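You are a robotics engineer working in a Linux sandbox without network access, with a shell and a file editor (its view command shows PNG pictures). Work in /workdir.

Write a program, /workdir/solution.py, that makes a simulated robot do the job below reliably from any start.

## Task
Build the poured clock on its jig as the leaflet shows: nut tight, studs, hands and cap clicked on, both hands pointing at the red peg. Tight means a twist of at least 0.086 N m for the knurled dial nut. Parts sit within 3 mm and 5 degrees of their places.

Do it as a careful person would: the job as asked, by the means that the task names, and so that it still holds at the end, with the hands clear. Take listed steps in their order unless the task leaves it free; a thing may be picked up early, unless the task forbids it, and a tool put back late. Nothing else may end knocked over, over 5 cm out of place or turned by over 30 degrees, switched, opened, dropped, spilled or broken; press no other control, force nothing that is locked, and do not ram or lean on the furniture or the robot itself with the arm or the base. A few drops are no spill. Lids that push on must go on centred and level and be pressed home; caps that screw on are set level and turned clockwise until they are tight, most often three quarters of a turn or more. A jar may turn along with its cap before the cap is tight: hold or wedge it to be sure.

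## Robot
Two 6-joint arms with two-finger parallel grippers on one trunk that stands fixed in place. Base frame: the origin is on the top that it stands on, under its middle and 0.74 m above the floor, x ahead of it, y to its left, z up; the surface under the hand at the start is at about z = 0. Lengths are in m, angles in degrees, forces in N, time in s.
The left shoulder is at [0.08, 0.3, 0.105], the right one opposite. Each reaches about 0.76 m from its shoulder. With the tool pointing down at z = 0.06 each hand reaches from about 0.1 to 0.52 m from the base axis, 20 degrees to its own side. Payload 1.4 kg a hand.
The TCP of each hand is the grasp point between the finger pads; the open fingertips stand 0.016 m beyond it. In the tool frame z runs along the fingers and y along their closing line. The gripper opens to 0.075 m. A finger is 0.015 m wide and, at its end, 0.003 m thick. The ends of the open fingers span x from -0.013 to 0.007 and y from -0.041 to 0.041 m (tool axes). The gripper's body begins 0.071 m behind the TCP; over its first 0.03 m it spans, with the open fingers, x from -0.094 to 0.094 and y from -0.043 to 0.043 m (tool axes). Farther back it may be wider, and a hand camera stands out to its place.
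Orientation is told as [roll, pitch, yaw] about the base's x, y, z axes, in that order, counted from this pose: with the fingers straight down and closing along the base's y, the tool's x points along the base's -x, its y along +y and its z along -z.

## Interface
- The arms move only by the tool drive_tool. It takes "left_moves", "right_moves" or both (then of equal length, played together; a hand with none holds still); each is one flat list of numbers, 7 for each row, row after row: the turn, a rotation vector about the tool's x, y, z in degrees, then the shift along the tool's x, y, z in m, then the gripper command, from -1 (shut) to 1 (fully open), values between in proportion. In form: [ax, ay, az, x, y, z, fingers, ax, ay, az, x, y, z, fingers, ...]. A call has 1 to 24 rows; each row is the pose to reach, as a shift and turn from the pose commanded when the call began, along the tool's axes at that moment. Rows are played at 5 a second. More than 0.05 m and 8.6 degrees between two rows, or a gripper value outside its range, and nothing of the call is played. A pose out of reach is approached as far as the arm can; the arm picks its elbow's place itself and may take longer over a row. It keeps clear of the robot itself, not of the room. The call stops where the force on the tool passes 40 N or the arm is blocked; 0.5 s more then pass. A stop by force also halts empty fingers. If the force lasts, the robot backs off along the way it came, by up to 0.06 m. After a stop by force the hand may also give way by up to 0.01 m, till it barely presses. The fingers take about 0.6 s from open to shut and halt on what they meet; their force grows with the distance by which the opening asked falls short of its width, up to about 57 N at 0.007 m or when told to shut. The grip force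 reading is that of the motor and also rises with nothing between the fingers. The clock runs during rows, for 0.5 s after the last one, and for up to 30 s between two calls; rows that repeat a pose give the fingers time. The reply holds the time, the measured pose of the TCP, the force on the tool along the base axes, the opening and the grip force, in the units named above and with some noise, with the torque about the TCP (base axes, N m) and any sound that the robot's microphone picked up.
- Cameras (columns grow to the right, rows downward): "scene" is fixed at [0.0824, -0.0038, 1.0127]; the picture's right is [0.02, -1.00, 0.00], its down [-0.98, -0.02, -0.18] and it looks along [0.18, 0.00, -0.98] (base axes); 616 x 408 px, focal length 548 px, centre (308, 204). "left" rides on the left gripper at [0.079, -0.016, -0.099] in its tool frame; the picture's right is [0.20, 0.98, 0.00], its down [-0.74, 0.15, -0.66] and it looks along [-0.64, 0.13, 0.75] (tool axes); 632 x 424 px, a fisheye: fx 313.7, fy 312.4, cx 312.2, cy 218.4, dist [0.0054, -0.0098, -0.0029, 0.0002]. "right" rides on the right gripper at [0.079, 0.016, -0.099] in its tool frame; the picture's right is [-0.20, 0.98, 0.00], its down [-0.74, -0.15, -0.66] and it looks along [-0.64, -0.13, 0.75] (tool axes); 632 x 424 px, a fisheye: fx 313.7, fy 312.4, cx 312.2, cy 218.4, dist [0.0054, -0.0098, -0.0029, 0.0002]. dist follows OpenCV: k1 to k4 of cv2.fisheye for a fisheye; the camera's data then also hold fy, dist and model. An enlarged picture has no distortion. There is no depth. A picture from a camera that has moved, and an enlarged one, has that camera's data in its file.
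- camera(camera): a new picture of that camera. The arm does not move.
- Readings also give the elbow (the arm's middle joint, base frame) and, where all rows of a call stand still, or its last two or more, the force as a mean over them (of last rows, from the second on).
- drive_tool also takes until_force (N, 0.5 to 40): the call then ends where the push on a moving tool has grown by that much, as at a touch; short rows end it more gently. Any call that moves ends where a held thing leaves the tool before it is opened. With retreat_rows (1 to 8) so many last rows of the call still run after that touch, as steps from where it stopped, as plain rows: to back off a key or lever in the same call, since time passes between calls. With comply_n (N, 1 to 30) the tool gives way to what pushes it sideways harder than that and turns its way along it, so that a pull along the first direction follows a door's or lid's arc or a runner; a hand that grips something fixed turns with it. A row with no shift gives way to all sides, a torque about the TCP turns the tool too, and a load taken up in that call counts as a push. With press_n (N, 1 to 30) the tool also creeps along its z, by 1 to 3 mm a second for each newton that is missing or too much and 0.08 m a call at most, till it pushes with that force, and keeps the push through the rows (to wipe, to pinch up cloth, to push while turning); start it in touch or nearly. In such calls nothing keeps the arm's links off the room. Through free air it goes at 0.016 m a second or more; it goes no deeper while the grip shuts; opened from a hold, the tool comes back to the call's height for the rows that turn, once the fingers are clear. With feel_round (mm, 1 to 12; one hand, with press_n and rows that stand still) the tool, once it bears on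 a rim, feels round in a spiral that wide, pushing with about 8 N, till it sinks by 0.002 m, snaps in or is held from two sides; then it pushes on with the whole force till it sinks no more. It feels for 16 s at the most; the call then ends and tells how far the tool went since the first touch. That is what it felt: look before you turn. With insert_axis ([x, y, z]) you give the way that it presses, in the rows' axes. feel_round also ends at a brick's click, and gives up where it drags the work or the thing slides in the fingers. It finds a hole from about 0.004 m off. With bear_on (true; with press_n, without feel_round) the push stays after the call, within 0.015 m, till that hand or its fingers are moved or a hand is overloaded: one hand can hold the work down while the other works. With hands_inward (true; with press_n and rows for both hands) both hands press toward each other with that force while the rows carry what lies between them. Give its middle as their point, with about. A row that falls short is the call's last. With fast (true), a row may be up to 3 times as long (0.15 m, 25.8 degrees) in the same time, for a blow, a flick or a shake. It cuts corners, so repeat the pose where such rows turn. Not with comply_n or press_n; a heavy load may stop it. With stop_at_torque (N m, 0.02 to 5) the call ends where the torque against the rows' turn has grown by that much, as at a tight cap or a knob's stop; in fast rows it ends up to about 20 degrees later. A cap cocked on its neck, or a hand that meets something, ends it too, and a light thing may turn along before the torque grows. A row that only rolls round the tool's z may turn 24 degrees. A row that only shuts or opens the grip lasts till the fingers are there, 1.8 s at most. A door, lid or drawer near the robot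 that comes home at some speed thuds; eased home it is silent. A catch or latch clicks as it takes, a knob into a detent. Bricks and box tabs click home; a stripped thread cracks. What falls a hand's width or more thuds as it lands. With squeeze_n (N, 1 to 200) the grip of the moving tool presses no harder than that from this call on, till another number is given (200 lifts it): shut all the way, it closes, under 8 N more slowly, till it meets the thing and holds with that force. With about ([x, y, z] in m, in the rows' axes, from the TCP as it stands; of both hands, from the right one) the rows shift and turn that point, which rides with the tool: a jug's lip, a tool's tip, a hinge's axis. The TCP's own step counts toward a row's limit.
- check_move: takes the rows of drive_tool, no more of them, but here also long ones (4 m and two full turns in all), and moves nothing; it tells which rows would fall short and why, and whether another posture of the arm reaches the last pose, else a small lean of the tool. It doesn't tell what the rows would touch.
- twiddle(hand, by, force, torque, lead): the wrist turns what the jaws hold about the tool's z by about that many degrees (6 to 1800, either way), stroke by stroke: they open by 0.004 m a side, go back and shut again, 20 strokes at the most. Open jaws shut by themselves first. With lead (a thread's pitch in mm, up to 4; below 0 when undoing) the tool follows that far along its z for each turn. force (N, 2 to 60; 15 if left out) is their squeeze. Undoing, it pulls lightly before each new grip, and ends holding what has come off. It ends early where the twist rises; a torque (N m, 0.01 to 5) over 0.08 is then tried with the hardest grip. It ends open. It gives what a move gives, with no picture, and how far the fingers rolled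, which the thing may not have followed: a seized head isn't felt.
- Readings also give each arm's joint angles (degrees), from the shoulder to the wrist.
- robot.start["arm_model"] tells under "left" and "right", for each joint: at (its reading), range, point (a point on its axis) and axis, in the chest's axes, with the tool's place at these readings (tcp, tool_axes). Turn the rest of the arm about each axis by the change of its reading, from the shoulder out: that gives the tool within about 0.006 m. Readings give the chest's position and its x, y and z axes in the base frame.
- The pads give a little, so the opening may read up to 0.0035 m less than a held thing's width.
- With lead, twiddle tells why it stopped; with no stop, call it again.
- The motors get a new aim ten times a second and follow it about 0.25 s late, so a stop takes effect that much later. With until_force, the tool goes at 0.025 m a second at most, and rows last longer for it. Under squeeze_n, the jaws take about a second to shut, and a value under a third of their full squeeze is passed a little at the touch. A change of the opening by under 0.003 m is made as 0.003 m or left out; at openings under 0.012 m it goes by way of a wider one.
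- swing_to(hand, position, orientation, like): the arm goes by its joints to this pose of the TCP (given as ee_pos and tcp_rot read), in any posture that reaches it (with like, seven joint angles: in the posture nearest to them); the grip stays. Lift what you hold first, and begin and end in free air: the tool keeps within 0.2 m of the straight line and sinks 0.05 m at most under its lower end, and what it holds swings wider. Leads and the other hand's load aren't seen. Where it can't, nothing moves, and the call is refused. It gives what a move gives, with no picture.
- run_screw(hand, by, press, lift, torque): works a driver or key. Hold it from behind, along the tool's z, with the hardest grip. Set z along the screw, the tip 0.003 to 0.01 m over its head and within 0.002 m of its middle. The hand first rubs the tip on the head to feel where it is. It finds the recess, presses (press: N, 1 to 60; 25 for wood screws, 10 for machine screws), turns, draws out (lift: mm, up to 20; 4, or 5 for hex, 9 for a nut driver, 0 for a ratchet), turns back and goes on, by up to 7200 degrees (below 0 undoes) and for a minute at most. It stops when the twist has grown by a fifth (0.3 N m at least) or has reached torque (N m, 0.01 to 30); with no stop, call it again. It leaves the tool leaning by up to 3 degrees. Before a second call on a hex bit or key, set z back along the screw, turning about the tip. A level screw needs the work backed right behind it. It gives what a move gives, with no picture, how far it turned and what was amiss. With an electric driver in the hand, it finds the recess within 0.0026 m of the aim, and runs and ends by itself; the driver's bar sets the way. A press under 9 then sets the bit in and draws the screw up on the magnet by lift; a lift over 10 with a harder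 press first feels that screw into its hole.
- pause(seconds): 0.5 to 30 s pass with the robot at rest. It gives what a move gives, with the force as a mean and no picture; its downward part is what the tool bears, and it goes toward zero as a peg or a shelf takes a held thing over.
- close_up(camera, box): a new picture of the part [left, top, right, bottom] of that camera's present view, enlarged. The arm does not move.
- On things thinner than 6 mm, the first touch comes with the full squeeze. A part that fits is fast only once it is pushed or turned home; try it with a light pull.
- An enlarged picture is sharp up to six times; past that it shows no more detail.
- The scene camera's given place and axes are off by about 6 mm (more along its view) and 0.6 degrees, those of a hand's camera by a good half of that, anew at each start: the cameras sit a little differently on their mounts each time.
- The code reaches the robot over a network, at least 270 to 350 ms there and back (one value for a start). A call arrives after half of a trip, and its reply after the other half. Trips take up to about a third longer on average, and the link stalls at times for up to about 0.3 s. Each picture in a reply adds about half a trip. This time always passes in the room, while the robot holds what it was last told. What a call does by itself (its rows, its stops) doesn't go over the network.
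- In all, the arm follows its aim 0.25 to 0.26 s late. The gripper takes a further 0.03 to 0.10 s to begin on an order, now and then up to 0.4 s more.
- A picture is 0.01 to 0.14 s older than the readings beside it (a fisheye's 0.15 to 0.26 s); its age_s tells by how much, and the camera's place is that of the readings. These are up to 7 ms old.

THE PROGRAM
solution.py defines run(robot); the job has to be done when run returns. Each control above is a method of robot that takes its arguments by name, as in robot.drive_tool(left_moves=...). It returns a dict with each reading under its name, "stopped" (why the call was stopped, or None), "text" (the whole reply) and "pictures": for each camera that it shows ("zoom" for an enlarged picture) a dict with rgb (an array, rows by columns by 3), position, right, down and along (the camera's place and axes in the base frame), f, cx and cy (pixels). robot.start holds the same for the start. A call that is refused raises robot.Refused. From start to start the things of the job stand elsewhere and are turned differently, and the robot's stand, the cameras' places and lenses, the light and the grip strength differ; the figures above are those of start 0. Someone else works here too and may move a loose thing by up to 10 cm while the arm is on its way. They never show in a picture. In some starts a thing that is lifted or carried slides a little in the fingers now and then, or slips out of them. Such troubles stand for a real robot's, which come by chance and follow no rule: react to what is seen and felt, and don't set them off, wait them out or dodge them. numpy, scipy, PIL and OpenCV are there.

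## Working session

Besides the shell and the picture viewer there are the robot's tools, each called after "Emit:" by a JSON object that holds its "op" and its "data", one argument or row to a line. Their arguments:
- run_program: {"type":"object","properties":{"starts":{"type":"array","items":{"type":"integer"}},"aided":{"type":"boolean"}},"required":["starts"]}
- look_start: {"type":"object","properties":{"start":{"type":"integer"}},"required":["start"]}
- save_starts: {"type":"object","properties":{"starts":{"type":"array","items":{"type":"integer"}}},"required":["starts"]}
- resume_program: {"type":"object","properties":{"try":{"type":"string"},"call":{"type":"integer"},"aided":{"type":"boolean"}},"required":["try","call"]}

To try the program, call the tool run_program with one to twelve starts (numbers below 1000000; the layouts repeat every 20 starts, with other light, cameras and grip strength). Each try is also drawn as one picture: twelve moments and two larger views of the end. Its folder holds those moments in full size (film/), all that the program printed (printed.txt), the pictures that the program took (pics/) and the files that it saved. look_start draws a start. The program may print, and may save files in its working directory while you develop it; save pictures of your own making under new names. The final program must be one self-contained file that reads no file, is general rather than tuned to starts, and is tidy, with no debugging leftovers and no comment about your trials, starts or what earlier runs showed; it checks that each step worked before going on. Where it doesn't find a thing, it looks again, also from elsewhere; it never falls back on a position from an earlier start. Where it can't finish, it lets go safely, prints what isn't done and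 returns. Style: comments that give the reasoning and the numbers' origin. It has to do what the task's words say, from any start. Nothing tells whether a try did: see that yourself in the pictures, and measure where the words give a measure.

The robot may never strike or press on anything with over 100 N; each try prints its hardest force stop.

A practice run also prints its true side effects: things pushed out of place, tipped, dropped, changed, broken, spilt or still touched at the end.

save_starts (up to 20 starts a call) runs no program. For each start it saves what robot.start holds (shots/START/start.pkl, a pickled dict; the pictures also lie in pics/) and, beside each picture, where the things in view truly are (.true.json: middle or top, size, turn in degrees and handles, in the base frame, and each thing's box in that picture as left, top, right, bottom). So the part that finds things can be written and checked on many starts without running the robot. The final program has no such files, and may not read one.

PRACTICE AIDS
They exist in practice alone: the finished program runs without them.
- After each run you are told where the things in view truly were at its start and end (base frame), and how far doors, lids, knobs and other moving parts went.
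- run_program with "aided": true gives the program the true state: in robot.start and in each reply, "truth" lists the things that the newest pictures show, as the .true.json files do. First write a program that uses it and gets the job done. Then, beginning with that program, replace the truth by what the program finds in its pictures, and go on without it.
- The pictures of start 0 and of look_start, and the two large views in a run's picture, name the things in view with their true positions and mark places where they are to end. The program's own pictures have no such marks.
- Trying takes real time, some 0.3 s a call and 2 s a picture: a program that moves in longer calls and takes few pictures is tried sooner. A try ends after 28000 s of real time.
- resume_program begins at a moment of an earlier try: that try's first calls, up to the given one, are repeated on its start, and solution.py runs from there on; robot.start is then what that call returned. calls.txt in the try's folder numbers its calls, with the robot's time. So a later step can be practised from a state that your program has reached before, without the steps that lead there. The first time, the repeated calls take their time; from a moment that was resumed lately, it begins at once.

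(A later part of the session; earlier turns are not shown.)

View /workdir/v/a.png

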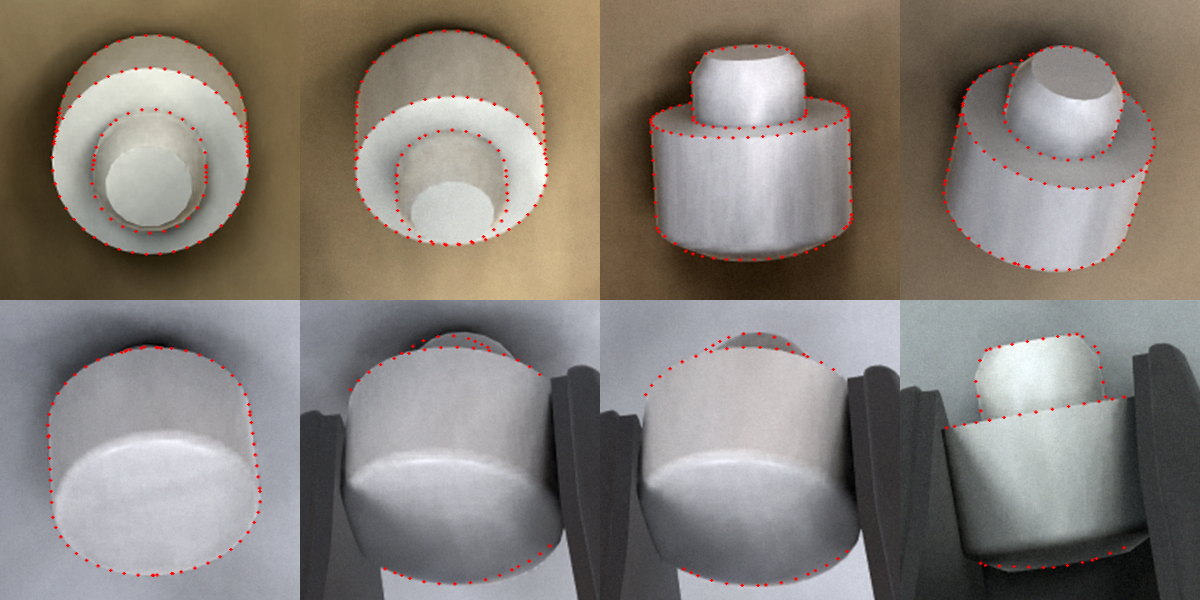

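```bash
cd /workdir && wc -l src/*.py dev.py && cat src/a_core.py src/e_parts.py
```

```text
  223 src/a_core.py
  153 src/b_calib.py
  229 src/c_arm.py
  246 src/d_fit.py
   48 src/e_parts.py
   52 src/f_survey.py
  209 src/g_find.py
  423 src/h_bench.py
  230 src/i_steps.py
   66 dev.py
 1879 total
import functools
import itertools
import re

import cv2
import numpy as np
from scipy.optimize import least_squares
from scipy.spatial.transform import Rotation

MM = 0.001
UP = np.array([0.0, 0.0, 1.0])
HANDS = ("right", "left")


class Trouble(Exception):
    """A step that cannot be finished."""


class Lost(Trouble):
    """A thing is not where it should be, or has left the fingers."""


def note(*words):
    """Dev log (replaced in development)."""


# ---------------------------------------------------------------- geometry

def unit(v):
    v = np.asarray(v, float)
    return v / np.maximum(np.linalg.norm(v, axis=-1, keepdims=True), 1e-12)


def length(v):
    return float(np.linalg.norm(v))


def turn(vector):
    """Rotation matrix of a rotation vector in degrees."""
    return Rotation.from_rotvec(vector, degrees=True).as_matrix()


def turn_of(matrix):
    return Rotation.from_matrix(matrix).as_rotvec(degrees=True)


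def wrap(angle, period=360.0):
    return (angle + period / 2) % period - period / 2


def heading(angle):
    return np.array([np.cos(np.radians(angle)), np.sin(np.radians(angle)), 0.0])


def bearing(v):
    return float(np.degrees(np.arctan2(v[1], v[0])))


def flat(v, z=0.0):
    return np.array([v[0], v[1], z])


def skew(v):
    return np.cross(np.eye(3), np.asarray(v)[..., None, :])


class Pose:
    """A frame: place p and axes R (columns)."""

    def __init__(self, p=(0, 0, 0), R=None):
        self.p = np.array(p, float)
        self.R = np.eye(3) if R is None else np.array(R, float)

    def __matmul__(self, other):
        if isinstance(other, Pose):
            return Pose(self.p + self.R @ other.p, self.R @ other.R)
        return np.asarray(other, float) @ self.R.T + self.p

    def inv(self):
        return Pose(-self.R.T @ self.p, self.R.T)

    def moved(self, shift):
        return Pose(self.p + shift, self.R)

    def toward(self, other, part):
        return Pose(self.p + part * (other.p - self.p), turn(part * turn_of(other.R @ self.R.T)) @ self.R)


def about(point, vector):
    """The turn by a rotation vector round a point."""
    R = turn(vector)
    return Pose(point - R @ point, R)


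FINGERS_DOWN = np.diag([-1.0, 1.0, -1.0])


def tool_axes(yaw, lean=0.0, roll=0.0):
    """Tool axes with the camera looking along yaw; lean swings the fingertips that way, roll to its left."""
    return turn([0, 0, yaw]) @ turn([0, -lean, 0]) @ turn([roll, 0, 0]) @ FINGERS_DOWN


# ---------------------------------------------------------------- pictures

class Picture:
    """A picture with its lens and the pose of its camera (columns: right, down, along)."""

    def __init__(self, data):
        self.rgb = data["rgb"]
        axes = np.column_stack([data["right"], data["down"], data["along"]])
        self.given = Pose(data["position"], Rotation.from_matrix(axes).as_matrix())
        self.pose = self.given
        self.focal = np.array([data["f"], data.get("fy", data["f"])])
        self.centre = np.array([data["cx"], data["cy"]])
        self.dist = np.array(data["dist"]) if data.get("model") == "fisheye" else None
        self.size = np.array(self.rgb.shape[1::-1])

    def _stretch(self, angle):
        return 1 + sum(k * angle ** (2 * i + 2) for i, k in enumerate(self.dist))

    def pixels_of(self, v):
        """Pixels of directions in the camera's axes."""
        if self.dist is None:
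            return self.centre + self.focal * v[..., :2] / np.maximum(v[..., 2:], 1e-4)
        off_axis = np.linalg.norm(v[..., :2], axis=-1, keepdims=True)
        angle = np.minimum(np.arctan2(off_axis, v[..., 2:]), 1.5)
        return self.centre + self.focal * angle * self._stretch(angle) * unit(v[..., :2])

    def project(self, points):
        return self.pixels_of(self.pose.inv() @ points)

    def rays(self, pixels):
        """Unit directions, in the camera's axes, of pixels."""
        v = (np.asarray(pixels, float) - self.centre) / self.focal
        if self.dist is None:
            return unit(np.concatenate([v, np.ones_like(v[..., :1])], -1))
        angle = bent = np.linalg.norm(v, axis=-1, keepdims=True)
        for _ in range(6):
            angle = bent / self._stretch(angle)
        return np.concatenate([np.sin(angle) * unit(v), np.cos(angle)], -1)

    def on_level(self, pixels, z):
        """Where the pixels' rays meet the level z."""
        d = self.rays(pixels) @ self.pose.R.T
        return self.pose.p + d * (z - self.pose.p[2]) / np.minimum(d[..., 2:], -1e-3)

    def inside(self, pixels, margin=0):
        return np.all((pixels >= margin) & (pixels <= self.size - 1 - margin), axis=-1)


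def sample(image, pixels):
    """Bilinear values of an image at an (n, m, 2) array of pixels."""
    return cv2.remap(image, np.asarray(pixels, np.float32), None, cv2.INTER_LINEAR, borderMode=cv2.BORDER_REPLICATE)


# ---------------------------------------------------------------- arm model

JOINTS = [0, 1, 3, 4, 5, 6]  # the third of the seven readings is no joint on these arms

# Layout of an arm's error vector, and how large each kind is expected to be.
OFFSET, SAG, BASE_TURN, BASE_SHIFT, MOUNT_TURN, MOUNT_SHIFT = (
    slice(0, 6), slice(6, 12), slice(12, 15), slice(15, 18), slice(18, 21), slice(21, 24))
ERROR_SPREAD = np.r_[[2.5] * 6, 0.001, 0.05, 0.1, 0.2, 0.2, 0.2, 1.0, 1.0, 0.01, [15 * MM] * 3, [0.3] * 3, [5 * MM] * 3]
ERROR_MEAN = np.r_[[0.0] * 6, 0.0, 0.04, 0.08, 0.4, 0.5, 0.4, [0.0] * 12]


class ArmModel:
    """Kinematics of one arm, and the errors between its motors' readings and its true pose."""

    def __init__(self, spec, chest):
        self.axis = unit(np.array(spec["axis"])[JOINTS]) @ chest.R.T
        self.point = chest @ np.array(spec["point"])[JOINTS]
        self.home = np.array(spec["at"])[JOINTS]
        self.low, self.high = np.array(spec["range"])[JOINTS].T
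        self.tool = chest @ Pose(spec["tcp"], Rotation.from_matrix(np.transpose(spec["tool_axes"])).as_matrix())
        self.errors = ERROR_MEAN.copy()

    def chain(self, q):
        """Axes, axis points and tool pose at the readings q."""
        turns = turn(self.axis * (q - self.home)[:, None])
        moved, axes, points = Pose(), [], []
        for axis, point, R in zip(self.axis, self.point, turns):
            axes.append(moved.R @ axis)
            points.append(moved @ point)
            moved = moved @ Pose(point - R @ point, R)
        return np.array(axes), np.array(points), moved @ self.tool

    def correction(self, q, errors=None):
        """The small motion that takes the tool from where it is read to where it is."""
        errors = self.errors if errors is None else errors
        axes, points, tool = self.chain(q)
        # Rough link masses (kg); only the shape of the load matters, as the sag per N m is fitted.
        masses = [(1, 1.3, points[1:3].mean(0)), (2, 0.9, points[2:4].mean(0)), (3, 0.4, points[3:5].mean(0)),
                  (5, 1.0, tool @ [-0.043, 0, -0.11])]
        load = np.zeros(6)
        for last, mass, middle in masses:
            load[:last + 1] += np.sum(np.cross(middle - points, -9.8 * mass * UP) * axes, 1)[:last + 1]
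        total = about(points[0], errors[BASE_TURN]).moved(errors[BASE_SHIFT])
        for point, R in zip(points, turn(axes * (errors[OFFSET] + errors[SAG] * load)[:, None])):
            total = total @ Pose(point - R @ point, R)
        return total

    def camera(self, q, given, errors=None):
        """True pose of the hand camera from its given one."""
        errors = self.errors if errors is None else errors
        return self.correction(q, errors) @ given @ Pose(errors[MOUNT_SHIFT], turn(errors[MOUNT_TURN]))

    def solve(self, pose, q):
        """Readings that put the read tool at pose (Newton's method from q, limits ignored), or None."""
        q = np.array(q, float)
        for _ in range(40):
            axes, points, tool = self.chain(q)
            miss = np.r_[pose.p - tool.p, 0.2 * np.radians(turn_of(pose.R @ tool.R.T))]
            if length(miss) < 0.05 * MM:
                return q
            jacobian = np.c_[np.cross(axes, tool.p - points), 0.2 * axes].T
            step = np.degrees(np.linalg.solve(jacobian.T @ jacobian + 1e-6 * np.eye(6), jacobian.T @ miss))
            q += step / max(1.0, np.abs(step).max() / 20)
        return None

    def slack(self, q):
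        """Degrees left to the nearest joint limit."""
        return -np.inf if q is None else float(np.minimum(q - self.low, self.high - q).min())


# ---------------------------------------------------------------- the parts (mm, measured in close-ups)

def oblong(x0, x1, y0, y1):
    return [(x0, y0), (x1, y0), (x1, y1), (x0, y1)]


def drum(radius, bottom, top, x=0, y=0):
    return x, y, [(radius, bottom), (radius, top)]


# The outline of the two fingers, fully open: the tip's far edge on the inner face, and the outer edge on the camera's side.
FINGER = Shape(spacing=0.4, lines=[
    [(x, side * (37.5 + out), z) for x, out, z in points] for side in (1, -1) for points in (
        [(5.6, 0, 15.7), (-4.4, 0, 16), (-15.7, 0, 4.6)],
        [(6, 1.2, 16), (6, 2.1, 16.1), (6, 2.8, 15.2), (6, 5.3, 1), (6, 6.4, -5)])])

# Every part's frame has its origin on its axis, at its underside (a stud's: under its head).
STUD_HOLES = [(60.2, 0), (0, 60.2), (-60.2, 0), (0, -60.2)]
PEG_RADIUS = 79.3
FACE = Shape([drum(89.9, 0, 5)], rings=[(x, y, radius, 5) for x, y in [(0, 0), (PEG_RADIUS, 0)] + STUD_HOLES
                                      for radius in (4.3, 7.4)])
HOLE = Shape(rings=[(0, 0, 4.3, 0), (0, 0, 7.4, 0)], spacing=0.5)
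# From the bottom up: the threaded bush, the hour pipe, the minute arbor and the cap's pin, each with a chamfer.
SHAFT_PROFILE = [(4, 16), (4, 33.2), (3.3, 34), (2.75, 34), (2.75, 40.6), (2, 41.7), (1.8, 41.7), (1.8, 48.6),
                 (1.25, 49.5), (1, 49.5), (1, 53.7), (0.45, 54.5)]
MOVEMENT = Shape([(0, 0, SHAFT_PROFILE)], cushion=(28, 16, 2.5), spacing=0.8)
SHAFT = Shape([(0, 0, SHAFT_PROFILE)], spacing=0.4)
JIG = Shape([drum(7.8, 18, 38, x, y) for x in (50, -50) for y in (50, -50)] + [(PEG_RADIUS, 0, [(3, 18), (3, 42), (1.5, 46)])],
            [(oblong(-89.8, 89.8, -74.6, 74.6), 0, 18)]
            + [(oblong(-33, 33, *sorted((29 * s, 33 * s))), 18, 26) for s in (1, -1)]
            + [(oblong(*sorted((29 * t, 33 * t)), *sorted((14 * s, 29 * s))), 18, 26) for s in (1, -1) for t in (1, -1)],
            spacing=2)
WASHER = Shape([drum(14, 0, 4)], rings=[(0, 0, 4.55, 4)], spacing=0.7)
NUT = Shape([drum(10.8, 0, 8)], rings=[(0, 0, 4.35, 8)], spacing=0.7)
CAP = Shape([(0, 0, [(6.1, 0), (6.1, 7.8), (5, 9.1), (3, 10)])], spacing=0.5)
STUD = Shape([(0, 0, [(2.6, -4.5), (3.85, -2.5), (3.85, 0), (7, 0), (7, 7.7), (4.6, 9.6)])], spacing=0.5)
HOUR, MINUTE = (Shape([drum(7.5, 0, 7.6)], [([(6.5, -3), (waist, -half), (tip, 0), (waist, half), (6.5, 3)], 0, 2)],
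                      [(0, 0, bore, 7.6)], spacing=0.7)
                for waist, half, tip, bore in [(32.2, 5.5, 45.8, 2.95), (47.6, 4, 67.6, 2.05)])
# The parts board: its rack for the studs, and the rests and pins of the washer, the two hands and the nut.
RACK_HOLES = [(-80, y) for y in (95, 53, 11, -31)]
BOARD = Shape([drum(10, 9, 16, -20, 0), drum(3, 16, 21, -20, 0), drum(2.8, 9, 15, -75, -85)]
              + [drum(5.8, 9, 16, x, y) for x, y in [(46, 0), (78, 0), (21, -54), (68, -54)]]
              + [drum(1.5, 16, 21, x, y) for x, y in [(46, 0), (21, -54)]],
              [(oblong(-104.8, 104.8, -129.8, 129.8), 0, 9), (oblong(-94, -66, -46, 110), 9, 17.5)],
              [(x, y, 5, 17.5) for x, y in RACK_HOLES], spacing=2.5)
```

```bash
cd /workdir && cat src/d_fit.py src/g_find.py
```

```text
# ---------------------------------------------------------------- fitting outlines to pictures

class Shape:
    """A part's edges in its own frame, given in mm.

    turned: upright bodies of revolution (x, y, [(radius, z), ...] from the bottom up);
    blocks: convex prisms (corners anticlockwise, bottom, top);
    rings: circles (x, y, radius, z) such as the mouths of holes; lines: open polylines;
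    cushion: a square box with rounded edges (half width, height, radius), of which only the outline shows clearly.
    """

    def __init__(self, turned=(), blocks=(), rings=(), lines=(), cushion=None, spacing=1.0):
        self.turned = [(np.array([x, y, 0]) * MM, np.array(profile) * MM) for x, y, profile in turned]
        self.blocks = [(np.array(corners) * MM, low * MM, high * MM) for corners, low, high in blocks]
        self.spacing = spacing * MM
        lines = [np.array(points) * MM for points in lines]
        for corners, low, high in self.blocks:
            lines += [np.array([(*c, z) for c in [*corners, corners[0]]]) for z in (low, high)]
            lines += [np.array([(*c, low), (*c, high)]) for c in corners]
        pieces = [self._along(a, b) for points in lines for a, b in zip(points, points[1:])]
        pieces += [self._ring(*np.array(ring) * MM) for ring in rings]
        # A blunt corner of a profile shows only where it is the outline: where just one of its faces is in sight.
        self.blunt, self.cones = [], []
        for axis, profile in self.turned:
            normals = np.vstack([(0, -1), unit(np.diff(profile, axis=0))[:, ::-1] * [1, -1], (0, 1)])
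            self.cones += [(axis, *cone) for cone in zip(profile, profile[1:], normals[1:]) if cone[2][0] > 0.05]
            for corner, below, above in zip(profile, normals, normals[1:]):
                ring = self._ring(*axis[:2], *corner)
                if below @ above < 0.65:
                    pieces.append(ring)
                else:
                    out = np.cross(ring[:, 3:], UP)
                    self.blunt.append((ring, *(out * normal[0] + UP * normal[1] for normal in (below, above))))
        self.sharp = np.vstack(pieces)
        self.points = np.vstack([self.sharp] + [ring for ring, _, _ in self.blunt])[:, :3]
        self.rounding = 0.0
        if cushion:
            half, height, self.rounding = np.array(cushion) * MM
            box = np.array([[-half, -half, 0], [half, half, height]])
            self.core = box + [[self.rounding], [-self.rounding]]
            ends = np.array(list(itertools.product(*self.core.T)))
            self.spine = np.vstack([self._along(a, b) for a, b in itertools.combinations(ends, 2) if sum(a != b) == 1])
            self.points = np.vstack([self.points, self.spine[:, :3] + self.rounding * np.sign(self.spine[:, :3] - box.mean(0))])
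        self.bounds = np.array([self.points.min(0), self.points.max(0)])

    def _along(self, a, b):
        count = max(int(round(length(np.subtract(b, a)) / self.spacing)), 1)
        points = a + np.outer((np.arange(count) + 0.5) / count, np.subtract(b, a))
        return np.c_[points, np.tile(unit(np.subtract(b, a)), (count, 1))]

    def _ring(self, x, y, radius, z):
        a = np.linspace(0, 2 * np.pi, max(int(2 * np.pi * radius / self.spacing), 8), endpoint=False)
        return np.c_[x + radius * np.cos(a), y + radius * np.sin(a), z + 0 * a, -np.sin(a), np.cos(a), 0 * a]

    def distance(self, points):
        """Roughly how far the points (own frame) lie outside the shape; below 0 inside it."""
        x, y, z = np.moveaxis(points, -1, 0)
        solids = []
        for axis, profile in self.turned:
            radius = np.interp(z, profile[:, 1], profile[:, 0])
            solids.append(np.max([np.hypot(x - axis[0], y - axis[1]) - radius, profile[0, 1] - z, z - profile[-1, 1]], 0))
        for corners, low, high in self.blocks:
            sides = zip(corners, unit(np.roll(corners, -1, 0) - corners))
            solids.append(np.max([along[1] * (x - a[0]) - along[0] * (y - a[1]) for a, along in sides] + [low - z, z - high], 0))
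        if self.rounding:
            solids.append(np.linalg.norm(points - np.clip(points, *self.core), axis=-1) - self.rounding)
        return np.min(solids, 0)

    def hides(self, points, eye, skin=0.05 * MM):
        """Which points the shape hides from the eye (own frame)."""
        if not (self.turned or self.blocks):
            return np.zeros(len(points), bool)
        return (self.distance(sight_lines(points, eye, self.bounds + [[-MM], [MM]])) < -skin).any(1)

    def edges(self, eye):
        """Points and directions of the edges that show from eye (own frame); 4 mm of the eye's place hardly matter."""
        return self._edges(*np.round(eye / (4 * MM)))

    @functools.lru_cache(400)
    def _edges(self, *steps):
        eye, pieces = np.array(steps) * 4 * MM, [self.sharp]
        for ring, below, above in self.blunt:
            sight = eye - ring[:, :3]
            pieces.append(ring[np.sum(sight * below, 1) * np.sum(sight * above, 1) < 0])
        for axis, low, high, normal in self.cones:
            toward = eye - axis
            cosine = (low[0] - normal[1] / normal[0] * (toward[2] - low[1])) / max(length(toward[:2]), 1e-6)
            for sign in (-1, 1) if abs(cosine) < 1 else ():
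                out = heading(bearing(toward) + sign * np.degrees(np.arccos(cosine)))
                pieces.append(self._along(axis + low[0] * out + low[1] * UP, axis + high[0] * out + high[1] * UP))
        if self.rounding:
            out = self.rounding * unit(np.cross(self.spine[:, 3:], eye - self.spine[:, :3]))
            pieces += [self.spine + sign * np.c_[out, 0 * out] for sign in (1, -1)]
        edges = np.vstack(pieces)
        edges = edges[~self.hides(edges[:, :3], eye)]
        return edges[:, :3], edges[:, 3:]


def sight_lines(points, eye, bounds):
    """Points along the way from each point to the eye, spread over the stretch that lies within a box."""
    way = unit(eye - points)
    crossings = (bounds[:, None] - points) / np.where(np.abs(way) < 1e-6, 1e-6, way)
    enter = np.maximum(crossings.min(0).max(1), 0.3 * MM)
    leave = np.maximum(crossings.max(0).min(1), enter)
    steps = enter[:, None] + (leave - enter)[:, None] * np.linspace(0, 1, 36) ** 1.5
    return points[:, None] + way[:, None] * steps[..., None]


# The fingers in the tool frame, measured in close-ups. The edge on the camera's side is straight.
TIP_Z, TIP_NEAR, TIP_FAR = 16 * MM, 6 * MM, -4.4 * MM
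# By the height over the tip: the far edge, which ramps away at 45 degrees and then flares, and the thickness.
FINGER_PROFILE = np.array([(0, -4.4, 2.6), (16, -20, 5.6), (36, -40, 12), (54, -58, 20), (64, -78, 25), (70, -96, 25)]) * MM


def finger_section(up):
    return (np.interp(up, FINGER_PROFILE[:, 0], FINGER_PROFILE[:, column]) for column in (1, 2))


def behind_fingers(points, eye, opening, margin=0.5 * MM):
    """Which points the fingers or the gripper's body hide from the eye (tool frame)."""
    bounds = np.array([[-0.094, -0.06, -0.09], [0.013, 0.06, TIP_Z + margin]])
    x, y, z = np.moveaxis(sight_lines(points, eye, bounds), -1, 0)
    up = TIP_Z - z
    across = np.abs(y) - opening / 2
    far, thickness = finger_section(up)
    finger = (up > -margin) & (x < TIP_NEAR + margin) & (x > far - margin) & (across > -margin) & (across < thickness + margin)
    return (finger | ((z < margin - 0.071) & (x < 0.012 + margin) & (x > -0.094) & (np.abs(y) < 0.043 + margin))).any(1)


class Edges:
    """A picture prepared for outline fitting."""

    def __init__(self, picture):
        self.picture = picture
        self.image = cv2.GaussianBlur(np.sqrt(picture.rgb.astype(np.float32) + 8), (0, 0), 1.2)
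        gx, gy = (cv2.Sobel(self.image, cv2.CV_32F, dx, 1 - dx, scale=0.125) for dx in (1, 0))
        xx, yy, xy = (gx * gx).sum(2), (gy * gy).sum(2), (gx * gy).sum(2)
        # The slope that counts as half an edge: well over the grain, which the flattest quarter of the picture shows.
        self.floor = max(4 * np.sqrt(np.percentile(xx + yy, 25)), 0.04)
        # Edge direction as a doubled angle, so that clutter averages out to nothing.
        self.field = np.dstack([xx - yy, 2 * xy]) / (xx + yy + self.floor ** 2)[..., None]
        self.blurred = {}

    def outline(self, shape, pose, hidden_by=()):
        """The shape's visible edge points in the base frame, their pixels and the edges' normals there."""
        picture = self.picture
        points, directions = shape.edges(pose.inv() @ picture.pose.p)
        points, directions = pose @ points, directions @ pose.R.T
        pixels = picture.project(points)
        along = picture.project(points + 0.1 * MM * directions) - pixels
        keep = picture.inside(pixels, 4)
        if shape is not FINGER:
            keep &= ~behind_fingers(picture.tool.inv() @ points, picture.tool.inv() @ picture.pose.p, picture.opening)
        nearer = points + MM * unit(picture.pose.p - points)  # so that a surface does not hide what rests on it
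        for other in hidden_by:
            keep &= ~other.shape.hides(other.pose.inv() @ nearer, other.pose.inv() @ picture.pose.p, -0.3 * MM)
        return points[keep], pixels[keep], unit(along[keep])[:, ::-1] * [1, -1]

    def scores(self, pixels, normals, shifts, blur):
        """How well the outline lies along edges (0 for chance, near 1 for all of it) at each pixel shift."""
        if blur not in self.blurred:
            self.blurred[blur] = cv2.GaussianBlur(self.field, (0, 0), blur)
        doubled = np.c_[normals[:, 0] ** 2 - normals[:, 1] ** 2, 2 * normals[:, 0] * normals[:, 1]]
        found = sample(self.blurred[blur], shifts[:, None] + pixels)
        return np.einsum("snc,nc->s", found, doubled) / max(len(pixels), 1)

    def offsets(self, pixels, normals, reach):
        """Pixels along each normal to the best edge near by, and how distinct that edge is (0 to 1)."""
        steps = np.arange(-reach - 1.5, reach + 2, 0.5)
        profile = sample(self.image, pixels[:, None] + normals[:, None] * steps[:, None])
        slope = np.linalg.norm(profile[:, 2:] - profile[:, :-2], axis=2)
        peaks = np.zeros_like(slope[:, 1:-1])
        middle = slope[:, 1:-1]
        is_peak = (middle >= slope[:, :-2]) & (middle >= slope[:, 2:])
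        peaks[is_peak] = np.sqrt(middle[is_peak])
        best = np.argmax(peaks * np.exp(-0.7 * (steps[2:-2] / reach) ** 2), 1)
        rows = np.arange(len(best))
        before, top, after = (slope[rows, best + i] for i in range(3))
        refined = 0.25 * (before - after) / np.minimum(before - 2 * top + after, -1e-6)
        return steps[2:-2][best] + np.clip(refined, -0.25, 0.25), is_peak[rows, best] * top ** 2 / (top ** 2 + self.floor ** 2)


def nudged(pose, change):
    """A pose turned about its own origin (degrees) and shifted (mm), both along the base axes."""
    return Pose(pose.p + change[3:] * MM, turn(change[:3]) @ pose.R)


def search(edges, shape, poses, reach, hidden_by=()):
    """Try each pose shifted level by up to reach; returns (score, pose) of each, best first."""
    picture, found = edges.picture, []
    for pose in poses:
        _, pixels, normals = edges.outline(shape, pose, hidden_by)
        if len(pixels) < 12:
            continue
        thinned = slice(None, None, max(len(pixels) // 120, 1))
        middle = picture.project(pose.p)
        radius = reach * picture.focal[0] / length(pose.p - picture.pose.p)
        step = max(int(round(radius / 22)), 2)
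        grid = np.arange(-(radius // step), radius // step + 1) * step
        shifts = np.stack(np.meshgrid(grid, grid), -1).reshape(-1, 2)
        shifts = shifts[np.linalg.norm(shifts, axis=1) <= radius]
        scores = edges.scores(pixels[thinned], normals[thinned], shifts, step * 0.8)
        found.append((float(scores.max()), Pose(picture.on_level(middle + shifts[scores.argmax()], pose.p[2]), pose.R)))
    return sorted(found, key=lambda entry: -entry[0])


def refine(views, shape, pose, spread, hidden_by=(), reaches=(9, 6, 4, 3, 2.5), frame=np.eye(3)):
    """Least squares of a shape's pose on the edges of one or more pictures; returns (score, pose).

    spread: how far the pose may be off, in degrees about and mm along the axes of frame.
    """
    basis = np.vstack([np.c_[frame, 0 * frame], np.c_[0 * frame, frame]]) * np.array(spread, float)
    first, state = pose, np.zeros(6)
    for reach in reaches:
        rows = []
        for edges in views:
            points, pixels, normals = edges.outline(shape, pose, hidden_by)
            if len(points) < 6:
                continue
            offsets, weights = edges.offsets(pixels, normals, reach)
            motions = [np.radians(np.cross(b[:3], points - pose.p)) + b[3:] * MM for b in basis.T]
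            slope = [100 * np.sum((edges.picture.project(points + 0.01 * m) - pixels) * normals, 1) for m in motions]
            rows.append(np.c_[np.transpose(slope), offsets, weights])
        if not rows:
            return 0.0, pose
        rows, step = np.vstack(rows), np.zeros(6)
        slope, offsets, weights = rows[:, :6], rows[:, 6], rows[:, 7]
        for _ in range(6):
            # Neighbouring points err together, so each counts as if good to 2 pixels only.
            trust = weights / (1 + ((offsets - slope @ step) / (0.3 * reach)) ** 2) ** 2 / 2.0 ** 2
            step = np.linalg.solve(slope.T * trust @ slope + np.eye(6), slope.T * trust @ offsets - state)
        state += step
        pose = nudged(first, basis @ state)
    outlines = [(edges, *edges.outline(shape, pose, hidden_by)[1:]) for edges in views]
    total = sum(len(pixels) * edges.scores(pixels, normals, np.zeros((1, 2)), 0.7)[0]
                for edges, pixels, normals in outlines if len(pixels))
    return float(total / max(sum(len(pixels) for _, pixels, _ in outlines), 12)), pose


def fit(edges, shape, poses, reach, spread, hidden_by=()):
    """The best (score, pose) of a shape in one picture, starting from rough poses that are good to reach."""
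    rough = search(edges, shape, poses, reach, hidden_by)[:5]
    fits = [refine([edges], shape, pose, spread, hidden_by) for _, pose in rough]
    return max(fits, key=lambda entry: entry[0], default=(0.0, poses[0]))


# ---------------------------------------------------------------- finding things

# Colours as log brightness, log red/green and log green/blue, counted from the table's own colour, which takes
# out the light and the camera's cast. Each entry: the mean as measured in pictures, and a generous spread.
TINT = np.array([[1 / 3, 1 / 3, 1 / 3], [1, -1, 0], [0, 1, -1]], np.float32)
WOOD = (-0.28, 0.19, 0.17), (0.35, 0.08, 0.09)
GREY = (0.15, -0.10, -0.18), (0.35, 0.06, 0.08)
WHITE = (0.65, -0.10, -0.16), (0.35, 0.07, 0.10)
BLACK = (-1.05, -0.09, -0.21), (0.40, 0.08, 0.12)
RED = (-0.50, 0.86, -0.06), (0.50, 0.30, 0.20)
BLUE = (-0.05, -0.70, -0.40), (0.45, 0.35, 0.20)
YELLOW = (-0.02, 0.08, 0.86), (0.30, 0.12, 0.25)
BRASS = (-0.55, 0.13, 0.70), (0.45, 0.12, 0.28)


class Kind:
    """A kind of thing: how it looks, how it can rest and how it is held (mm, degrees, N).

    cut: the height in its own frame whose section shows best from above; level: about where that lies over the table.
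    hold: its width between the pads, the fingertips' height over its underside, and the squeeze.
    period: the turn after which it looks the same (0: it is round).
    mark: a colour and points that have it, where the outline leaves open which way it faces.
    rest: the height at which it always lies; tilts: the angles at which it can also come to rest.
    """

    def __init__(self, name, shape, colour, cut, level, hold=(0, 0, 0), period=0, mark=None, rest=None, tilts=(), count=1):
        self.name, self.shape, self.colour, self.cut, self.level = name, shape, colour, cut * MM, level * MM
        self.width, self.tips, self.squeeze = hold[0] * MM, hold[1] * MM, hold[2]
        self.period, self.mark, self.rest, self.tilts, self.count = period, mark, rest, tilts, count
        self.middle = UP * shape.bounds[:, 2].mean()

    def resting(self, place, R):
        """The pose with these axes in which it rests on place, its middle straight above."""
        return Pose(place - flat(R @ self.middle, (self.shape.points @ R[2]).min()), R)


PEG_MARK = RED, [(PEG_RADIUS, 0, z) for z in range(26, 44, 3)]
RACK_MARK = WOOD, [(x, y, 17.5) for x in (-90, -70) for y in range(-40, 110, 10)]
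RING_MARK = RED, [np.array([PEG_RADIUS, 0, 5]) + 5.8 * heading(angle) for angle in range(0, 360, 45)]
# The washer is rubber and is squeezed lightly; what gets pressed home is held hard, so that it does not slide.
KINDS = {kind.name: kind for kind in [
    Kind("jig", JIG, WOOD, 17, 18, period=360, mark=PEG_MARK, rest=0),
    Kind("board", BOARD, GREY, 8, 12, period=360, mark=RACK_MARK, rest=0),
    Kind("face", FACE, BLUE, 4, 36, (25.5, 2.2, 35), period=360, mark=RING_MARK, rest=31),
    Kind("movement", MOVEMENT, BLACK, 13, 18, (56, 4, 30), period=90),
    Kind("washer", WASHER, RED, 3, 18, (28, 0.4, 10)),
    Kind("minute hand", MINUTE, YELLOW, 1, 18, (15, 2.5, 45), period=360),
    Kind("hour hand", HOUR, YELLOW, 1, 18, (15, 2.5, 45), period=360),
    Kind("nut", NUT, BRASS, 7, 12, (21.6, 2, 30), tilts=[90]),
    Kind("stud", STUD, WHITE, 4, 18, (14, 1.5, 45), tilts=[90, 180], count=4),
    Kind("cap", CAP, BLACK, 5, 12, (12.2, 2, 45), tilts=[90, 180])]}


class Thing:
    """A thing and where it is."""

    def __init__(self, kind, pose, floor=0.0, shape=None):
        self.kind, self.shape, self.pose = kind, shape or kind.shape, pose
        self.floor = floor  # the height of what it rests on
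        self.lay = pose  # where it lay when it was last examined
        self.held = None  # its pose in the tool frame while it is held

    @property
    def middle(self):
        return self.pose @ self.kind.middle


def tilt_of(pose):
    return float(np.degrees(np.arccos(np.clip(pose.R[2, 2], -1, 1))))


def gaps(points, things):
    """How far each point lies from the table and from the things, up to 12 mm."""
    nearest = np.array(np.minimum(points[..., 2], 0.012))
    for thing in things:
        local, (low, high) = thing.pose.inv() @ points, thing.shape.bounds
        near = np.all((local > low - 0.012) & (local < high + 0.012), -1)
        if near.any():
            nearest[near] = np.minimum(nearest[near], thing.shape.distance(local[near]))
    return nearest


def floors_at(kind, place, things):
    """The heights of the surfaces on which this kind could rest at place."""
    if kind.rest is not None:
        return [kind.rest * MM]
    radius = -kind.shape.bounds[0, 0] * (1.3 if kind.shape is MOVEMENT else 0.6)
    spots = flat(place) + radius * np.array([np.zeros(3)] + [heading(angle) for angle in range(0, 360, 30)])
    heights = np.arange(-0.25, 60, 0.5) * MM
    solid = gaps(spots[:, None] + heights[:, None] * UP, things) < 0
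    return np.unique((solid * (heights + 0.25 * MM)).max(1))


def rack_holes(board):
    return [board.pose @ (np.array([x, y, 17.5]) * MM) for x, y in RACK_HOLES]


def upright_poses(kind, place, R, things):
    """The poses in which this kind could stand on place: a stud may also have its stem in a hole of the rack."""
    holes = [hole for thing in things if thing.shape is BOARD and kind.shape is STUD for hole in rack_holes(thing)]
    return [kind.resting(place, R)] + [Pose(place) for hole in holes if length(hole - place) < 6 * MM]


CELL = 1.5 * MM
GRID = np.stack(np.meshgrid(np.arange(0.07, 0.50, CELL), np.arange(-0.58, 0.52, CELL), [0.0], indexing="ij"), -1)[:, :, 0]


def tints(picture):
    return np.log(picture.rgb.astype(np.float32) + 8) @ TINT.T


def likeness(tint, colour):
    mean, spread = np.array(colour, np.float32)
    return np.exp(-0.5 * (((tint - mean) / spread) ** 2).sum(-1))


def table_tint(pictures, mask):
    """The table fills most of the ground that one hand's survey pictures show, so its tint is their median."""
    seen = [(tints(picture), picture.project(GRID[::4, ::4])) for picture in pictures]
    return np.median(np.vstack([sample(tint, pixels)[sample(mask, pixels) > 0] for tint, pixels in seen]), 0)


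class Overview:
    """Plain pictures from several places, taken together."""

    def __init__(self, pictures, arms):
        self.pictures, self.masks = pictures, [arms[picture.hand].mask for picture in pictures]
        self.tints = [tints(picture) - arms[picture.hand].table for picture in pictures]
        self.edges = [Edges(picture) for picture in pictures]
        self.plans = {}

    def sights(self, points):
        """For each picture: the pixels of an (n, m, 3) array of points, and a weight for how well it shows them."""
        sights = []
        for picture, mask in zip(self.pictures, self.masks):
            pixels = picture.project(points).astype(np.float32)
            away = points - picture.pose.p
            weight = (away[..., 2] / np.sum(away ** 2, -1)) ** 2 * cv2.remap(mask, pixels, None, cv2.INTER_NEAREST)
            sights.append((pixels, weight.astype(np.float32)))
        return sights

    def votes(self, sights, colour):
        """How far the pictures agree that each point has this colour (0 to 1); a lone far sight counts little."""
        total = sum(weight * sample(likeness(tint, colour), pixels) for tint, (pixels, weight) in zip(self.tints, sights))
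        return total / (sum(weight for _, weight in sights) + 2.0)

    def candidates(self, kind, level):
        """Poses at which the kind's colour fills its outline and stops there, best first, with that contrast."""
        if level not in self.plans:
            self.plans[level] = self.sights(GRID + UP * level)
        votes = self.votes(self.plans[level], kind.colour)
        band = 5 * MM
        half = int((np.linalg.norm(kind.shape.points[:, :2], axis=1).max() + band) / CELL) + 1
        patch = GRID[:2 * half + 1, :2 * half + 1] - GRID[half, half] + UP * kind.cut
        turns = [turn(UP * yaw) for yaw in np.arange(0, 1 if kind.shape is FACE else kind.period or 1, 5)]
        contrasts = []
        for R in turns:
            distance = kind.shape.distance(patch @ R)
            inside, around = distance < 0, (distance > CELL) & (distance < band)
            contrasts.append(cv2.filter2D(votes, -1, (inside / inside.sum() - around / around.sum()).astype(np.float32)))
        best, which, found = np.max(contrasts, 0), np.argmax(contrasts, 0), []
        for _ in range(kind.count + 3):
            peak = np.unravel_index(best.argmax(), best.shape)
            found.append((float(best[peak]), Pose(GRID[peak] + UP * level, turns[which[peak]])))
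            best[np.linalg.norm(GRID - GRID[peak], axis=-1) < max(0.7 * half * CELL, 0.011)] = -1
        return [(contrast, pose) for contrast, pose in found if contrast > 0.4 * found[0][0] or contrast > 0.2]

    def facing(self, kind, pose):
        """The pose turned so that the kind's mark lies where its colour shows."""
        colour, points = kind.mark
        turns = np.arange(0, 360, 2 if kind.shape is FACE else 180)
        poses = [Pose(flat(pose.p, kind.rest * MM), turn(UP * yaw) @ pose.R) for yaw in turns]
        marks = np.array([turned @ (np.array(points) * MM) for turned in poses])
        return poses[self.votes(self.sights(marks), colour).mean(1).argmax()]

    def outlined(self, kind, rough, floors):
        """The score and the thing that fit the five best pictures, given a rough pose and what it may rest on."""
        weights = np.ravel([weight for _, weight in self.sights(rough.p[None, None])])
        views = [self.edges[i] for i in np.argsort(-weights)[:5] if weights[i] > 0]
        heights = floors_at(kind, rough.p, floors)
        guesses = [(pose, z) for z in heights for pose in upright_poses(kind, flat(rough.p, z), rough.R, floors)]
        slant = 4 * (kind.shape is MOVEMENT)  # it is wide enough to lean on the board's edge, by about 9 degrees
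        if slant and len(heights) > 1:
            guesses += [(kind.resting(flat(rough.p, heights[0]), turn(9 * heading(way)) @ rough.R), heights[0])
                        for way in range(0, 360, 45)]
        spread = [slant, slant, 5 * bool(kind.period), 5, 5, 0.3 + slant]
        score, pose, z = max(((*refine(views, kind.shape, pose, spread), z) for pose, z in guesses), key=lambda f: f[0])
        if tilt_of(pose) < 3:
            pose = Pose(pose.p, turn(UP * bearing(pose.R[:, 0])))
            pose = pose.moved(UP * (min((guess.p[2] for guess, _ in guesses), key=lambda h: abs(h - pose.p[2])) - pose.p[2]))
        return score, Thing(kind, pose, z)

    def find(self, kind, known, levels):
        """Things of this kind beside the known ones, likeliest first: by colour, then by their outlines."""
        found = []
        for level in levels:
            for contrast, rough in self.candidates(kind, level):
                rough = rough if kind.mark is None else self.facing(kind, rough)
                score, thing = self.outlined(kind, rough, [other for other in known if other.kind.rest is not None])
                found.append((score + contrast, thing))
        things = []
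        for score, thing in sorted(found, key=lambda entry: -entry[0]):
            alike = [other for other in known + things if other.kind.colour is kind.colour]
            if score > 0.35 and gaps(thing.pose @ (UP * kind.cut), alike) > MM:
                things.append(thing)
                note("  seen", kind.name, score, thing.pose.p * 1000, bearing(thing.pose.R[:, 0]), tilt_of(thing.pose))
        return things
```

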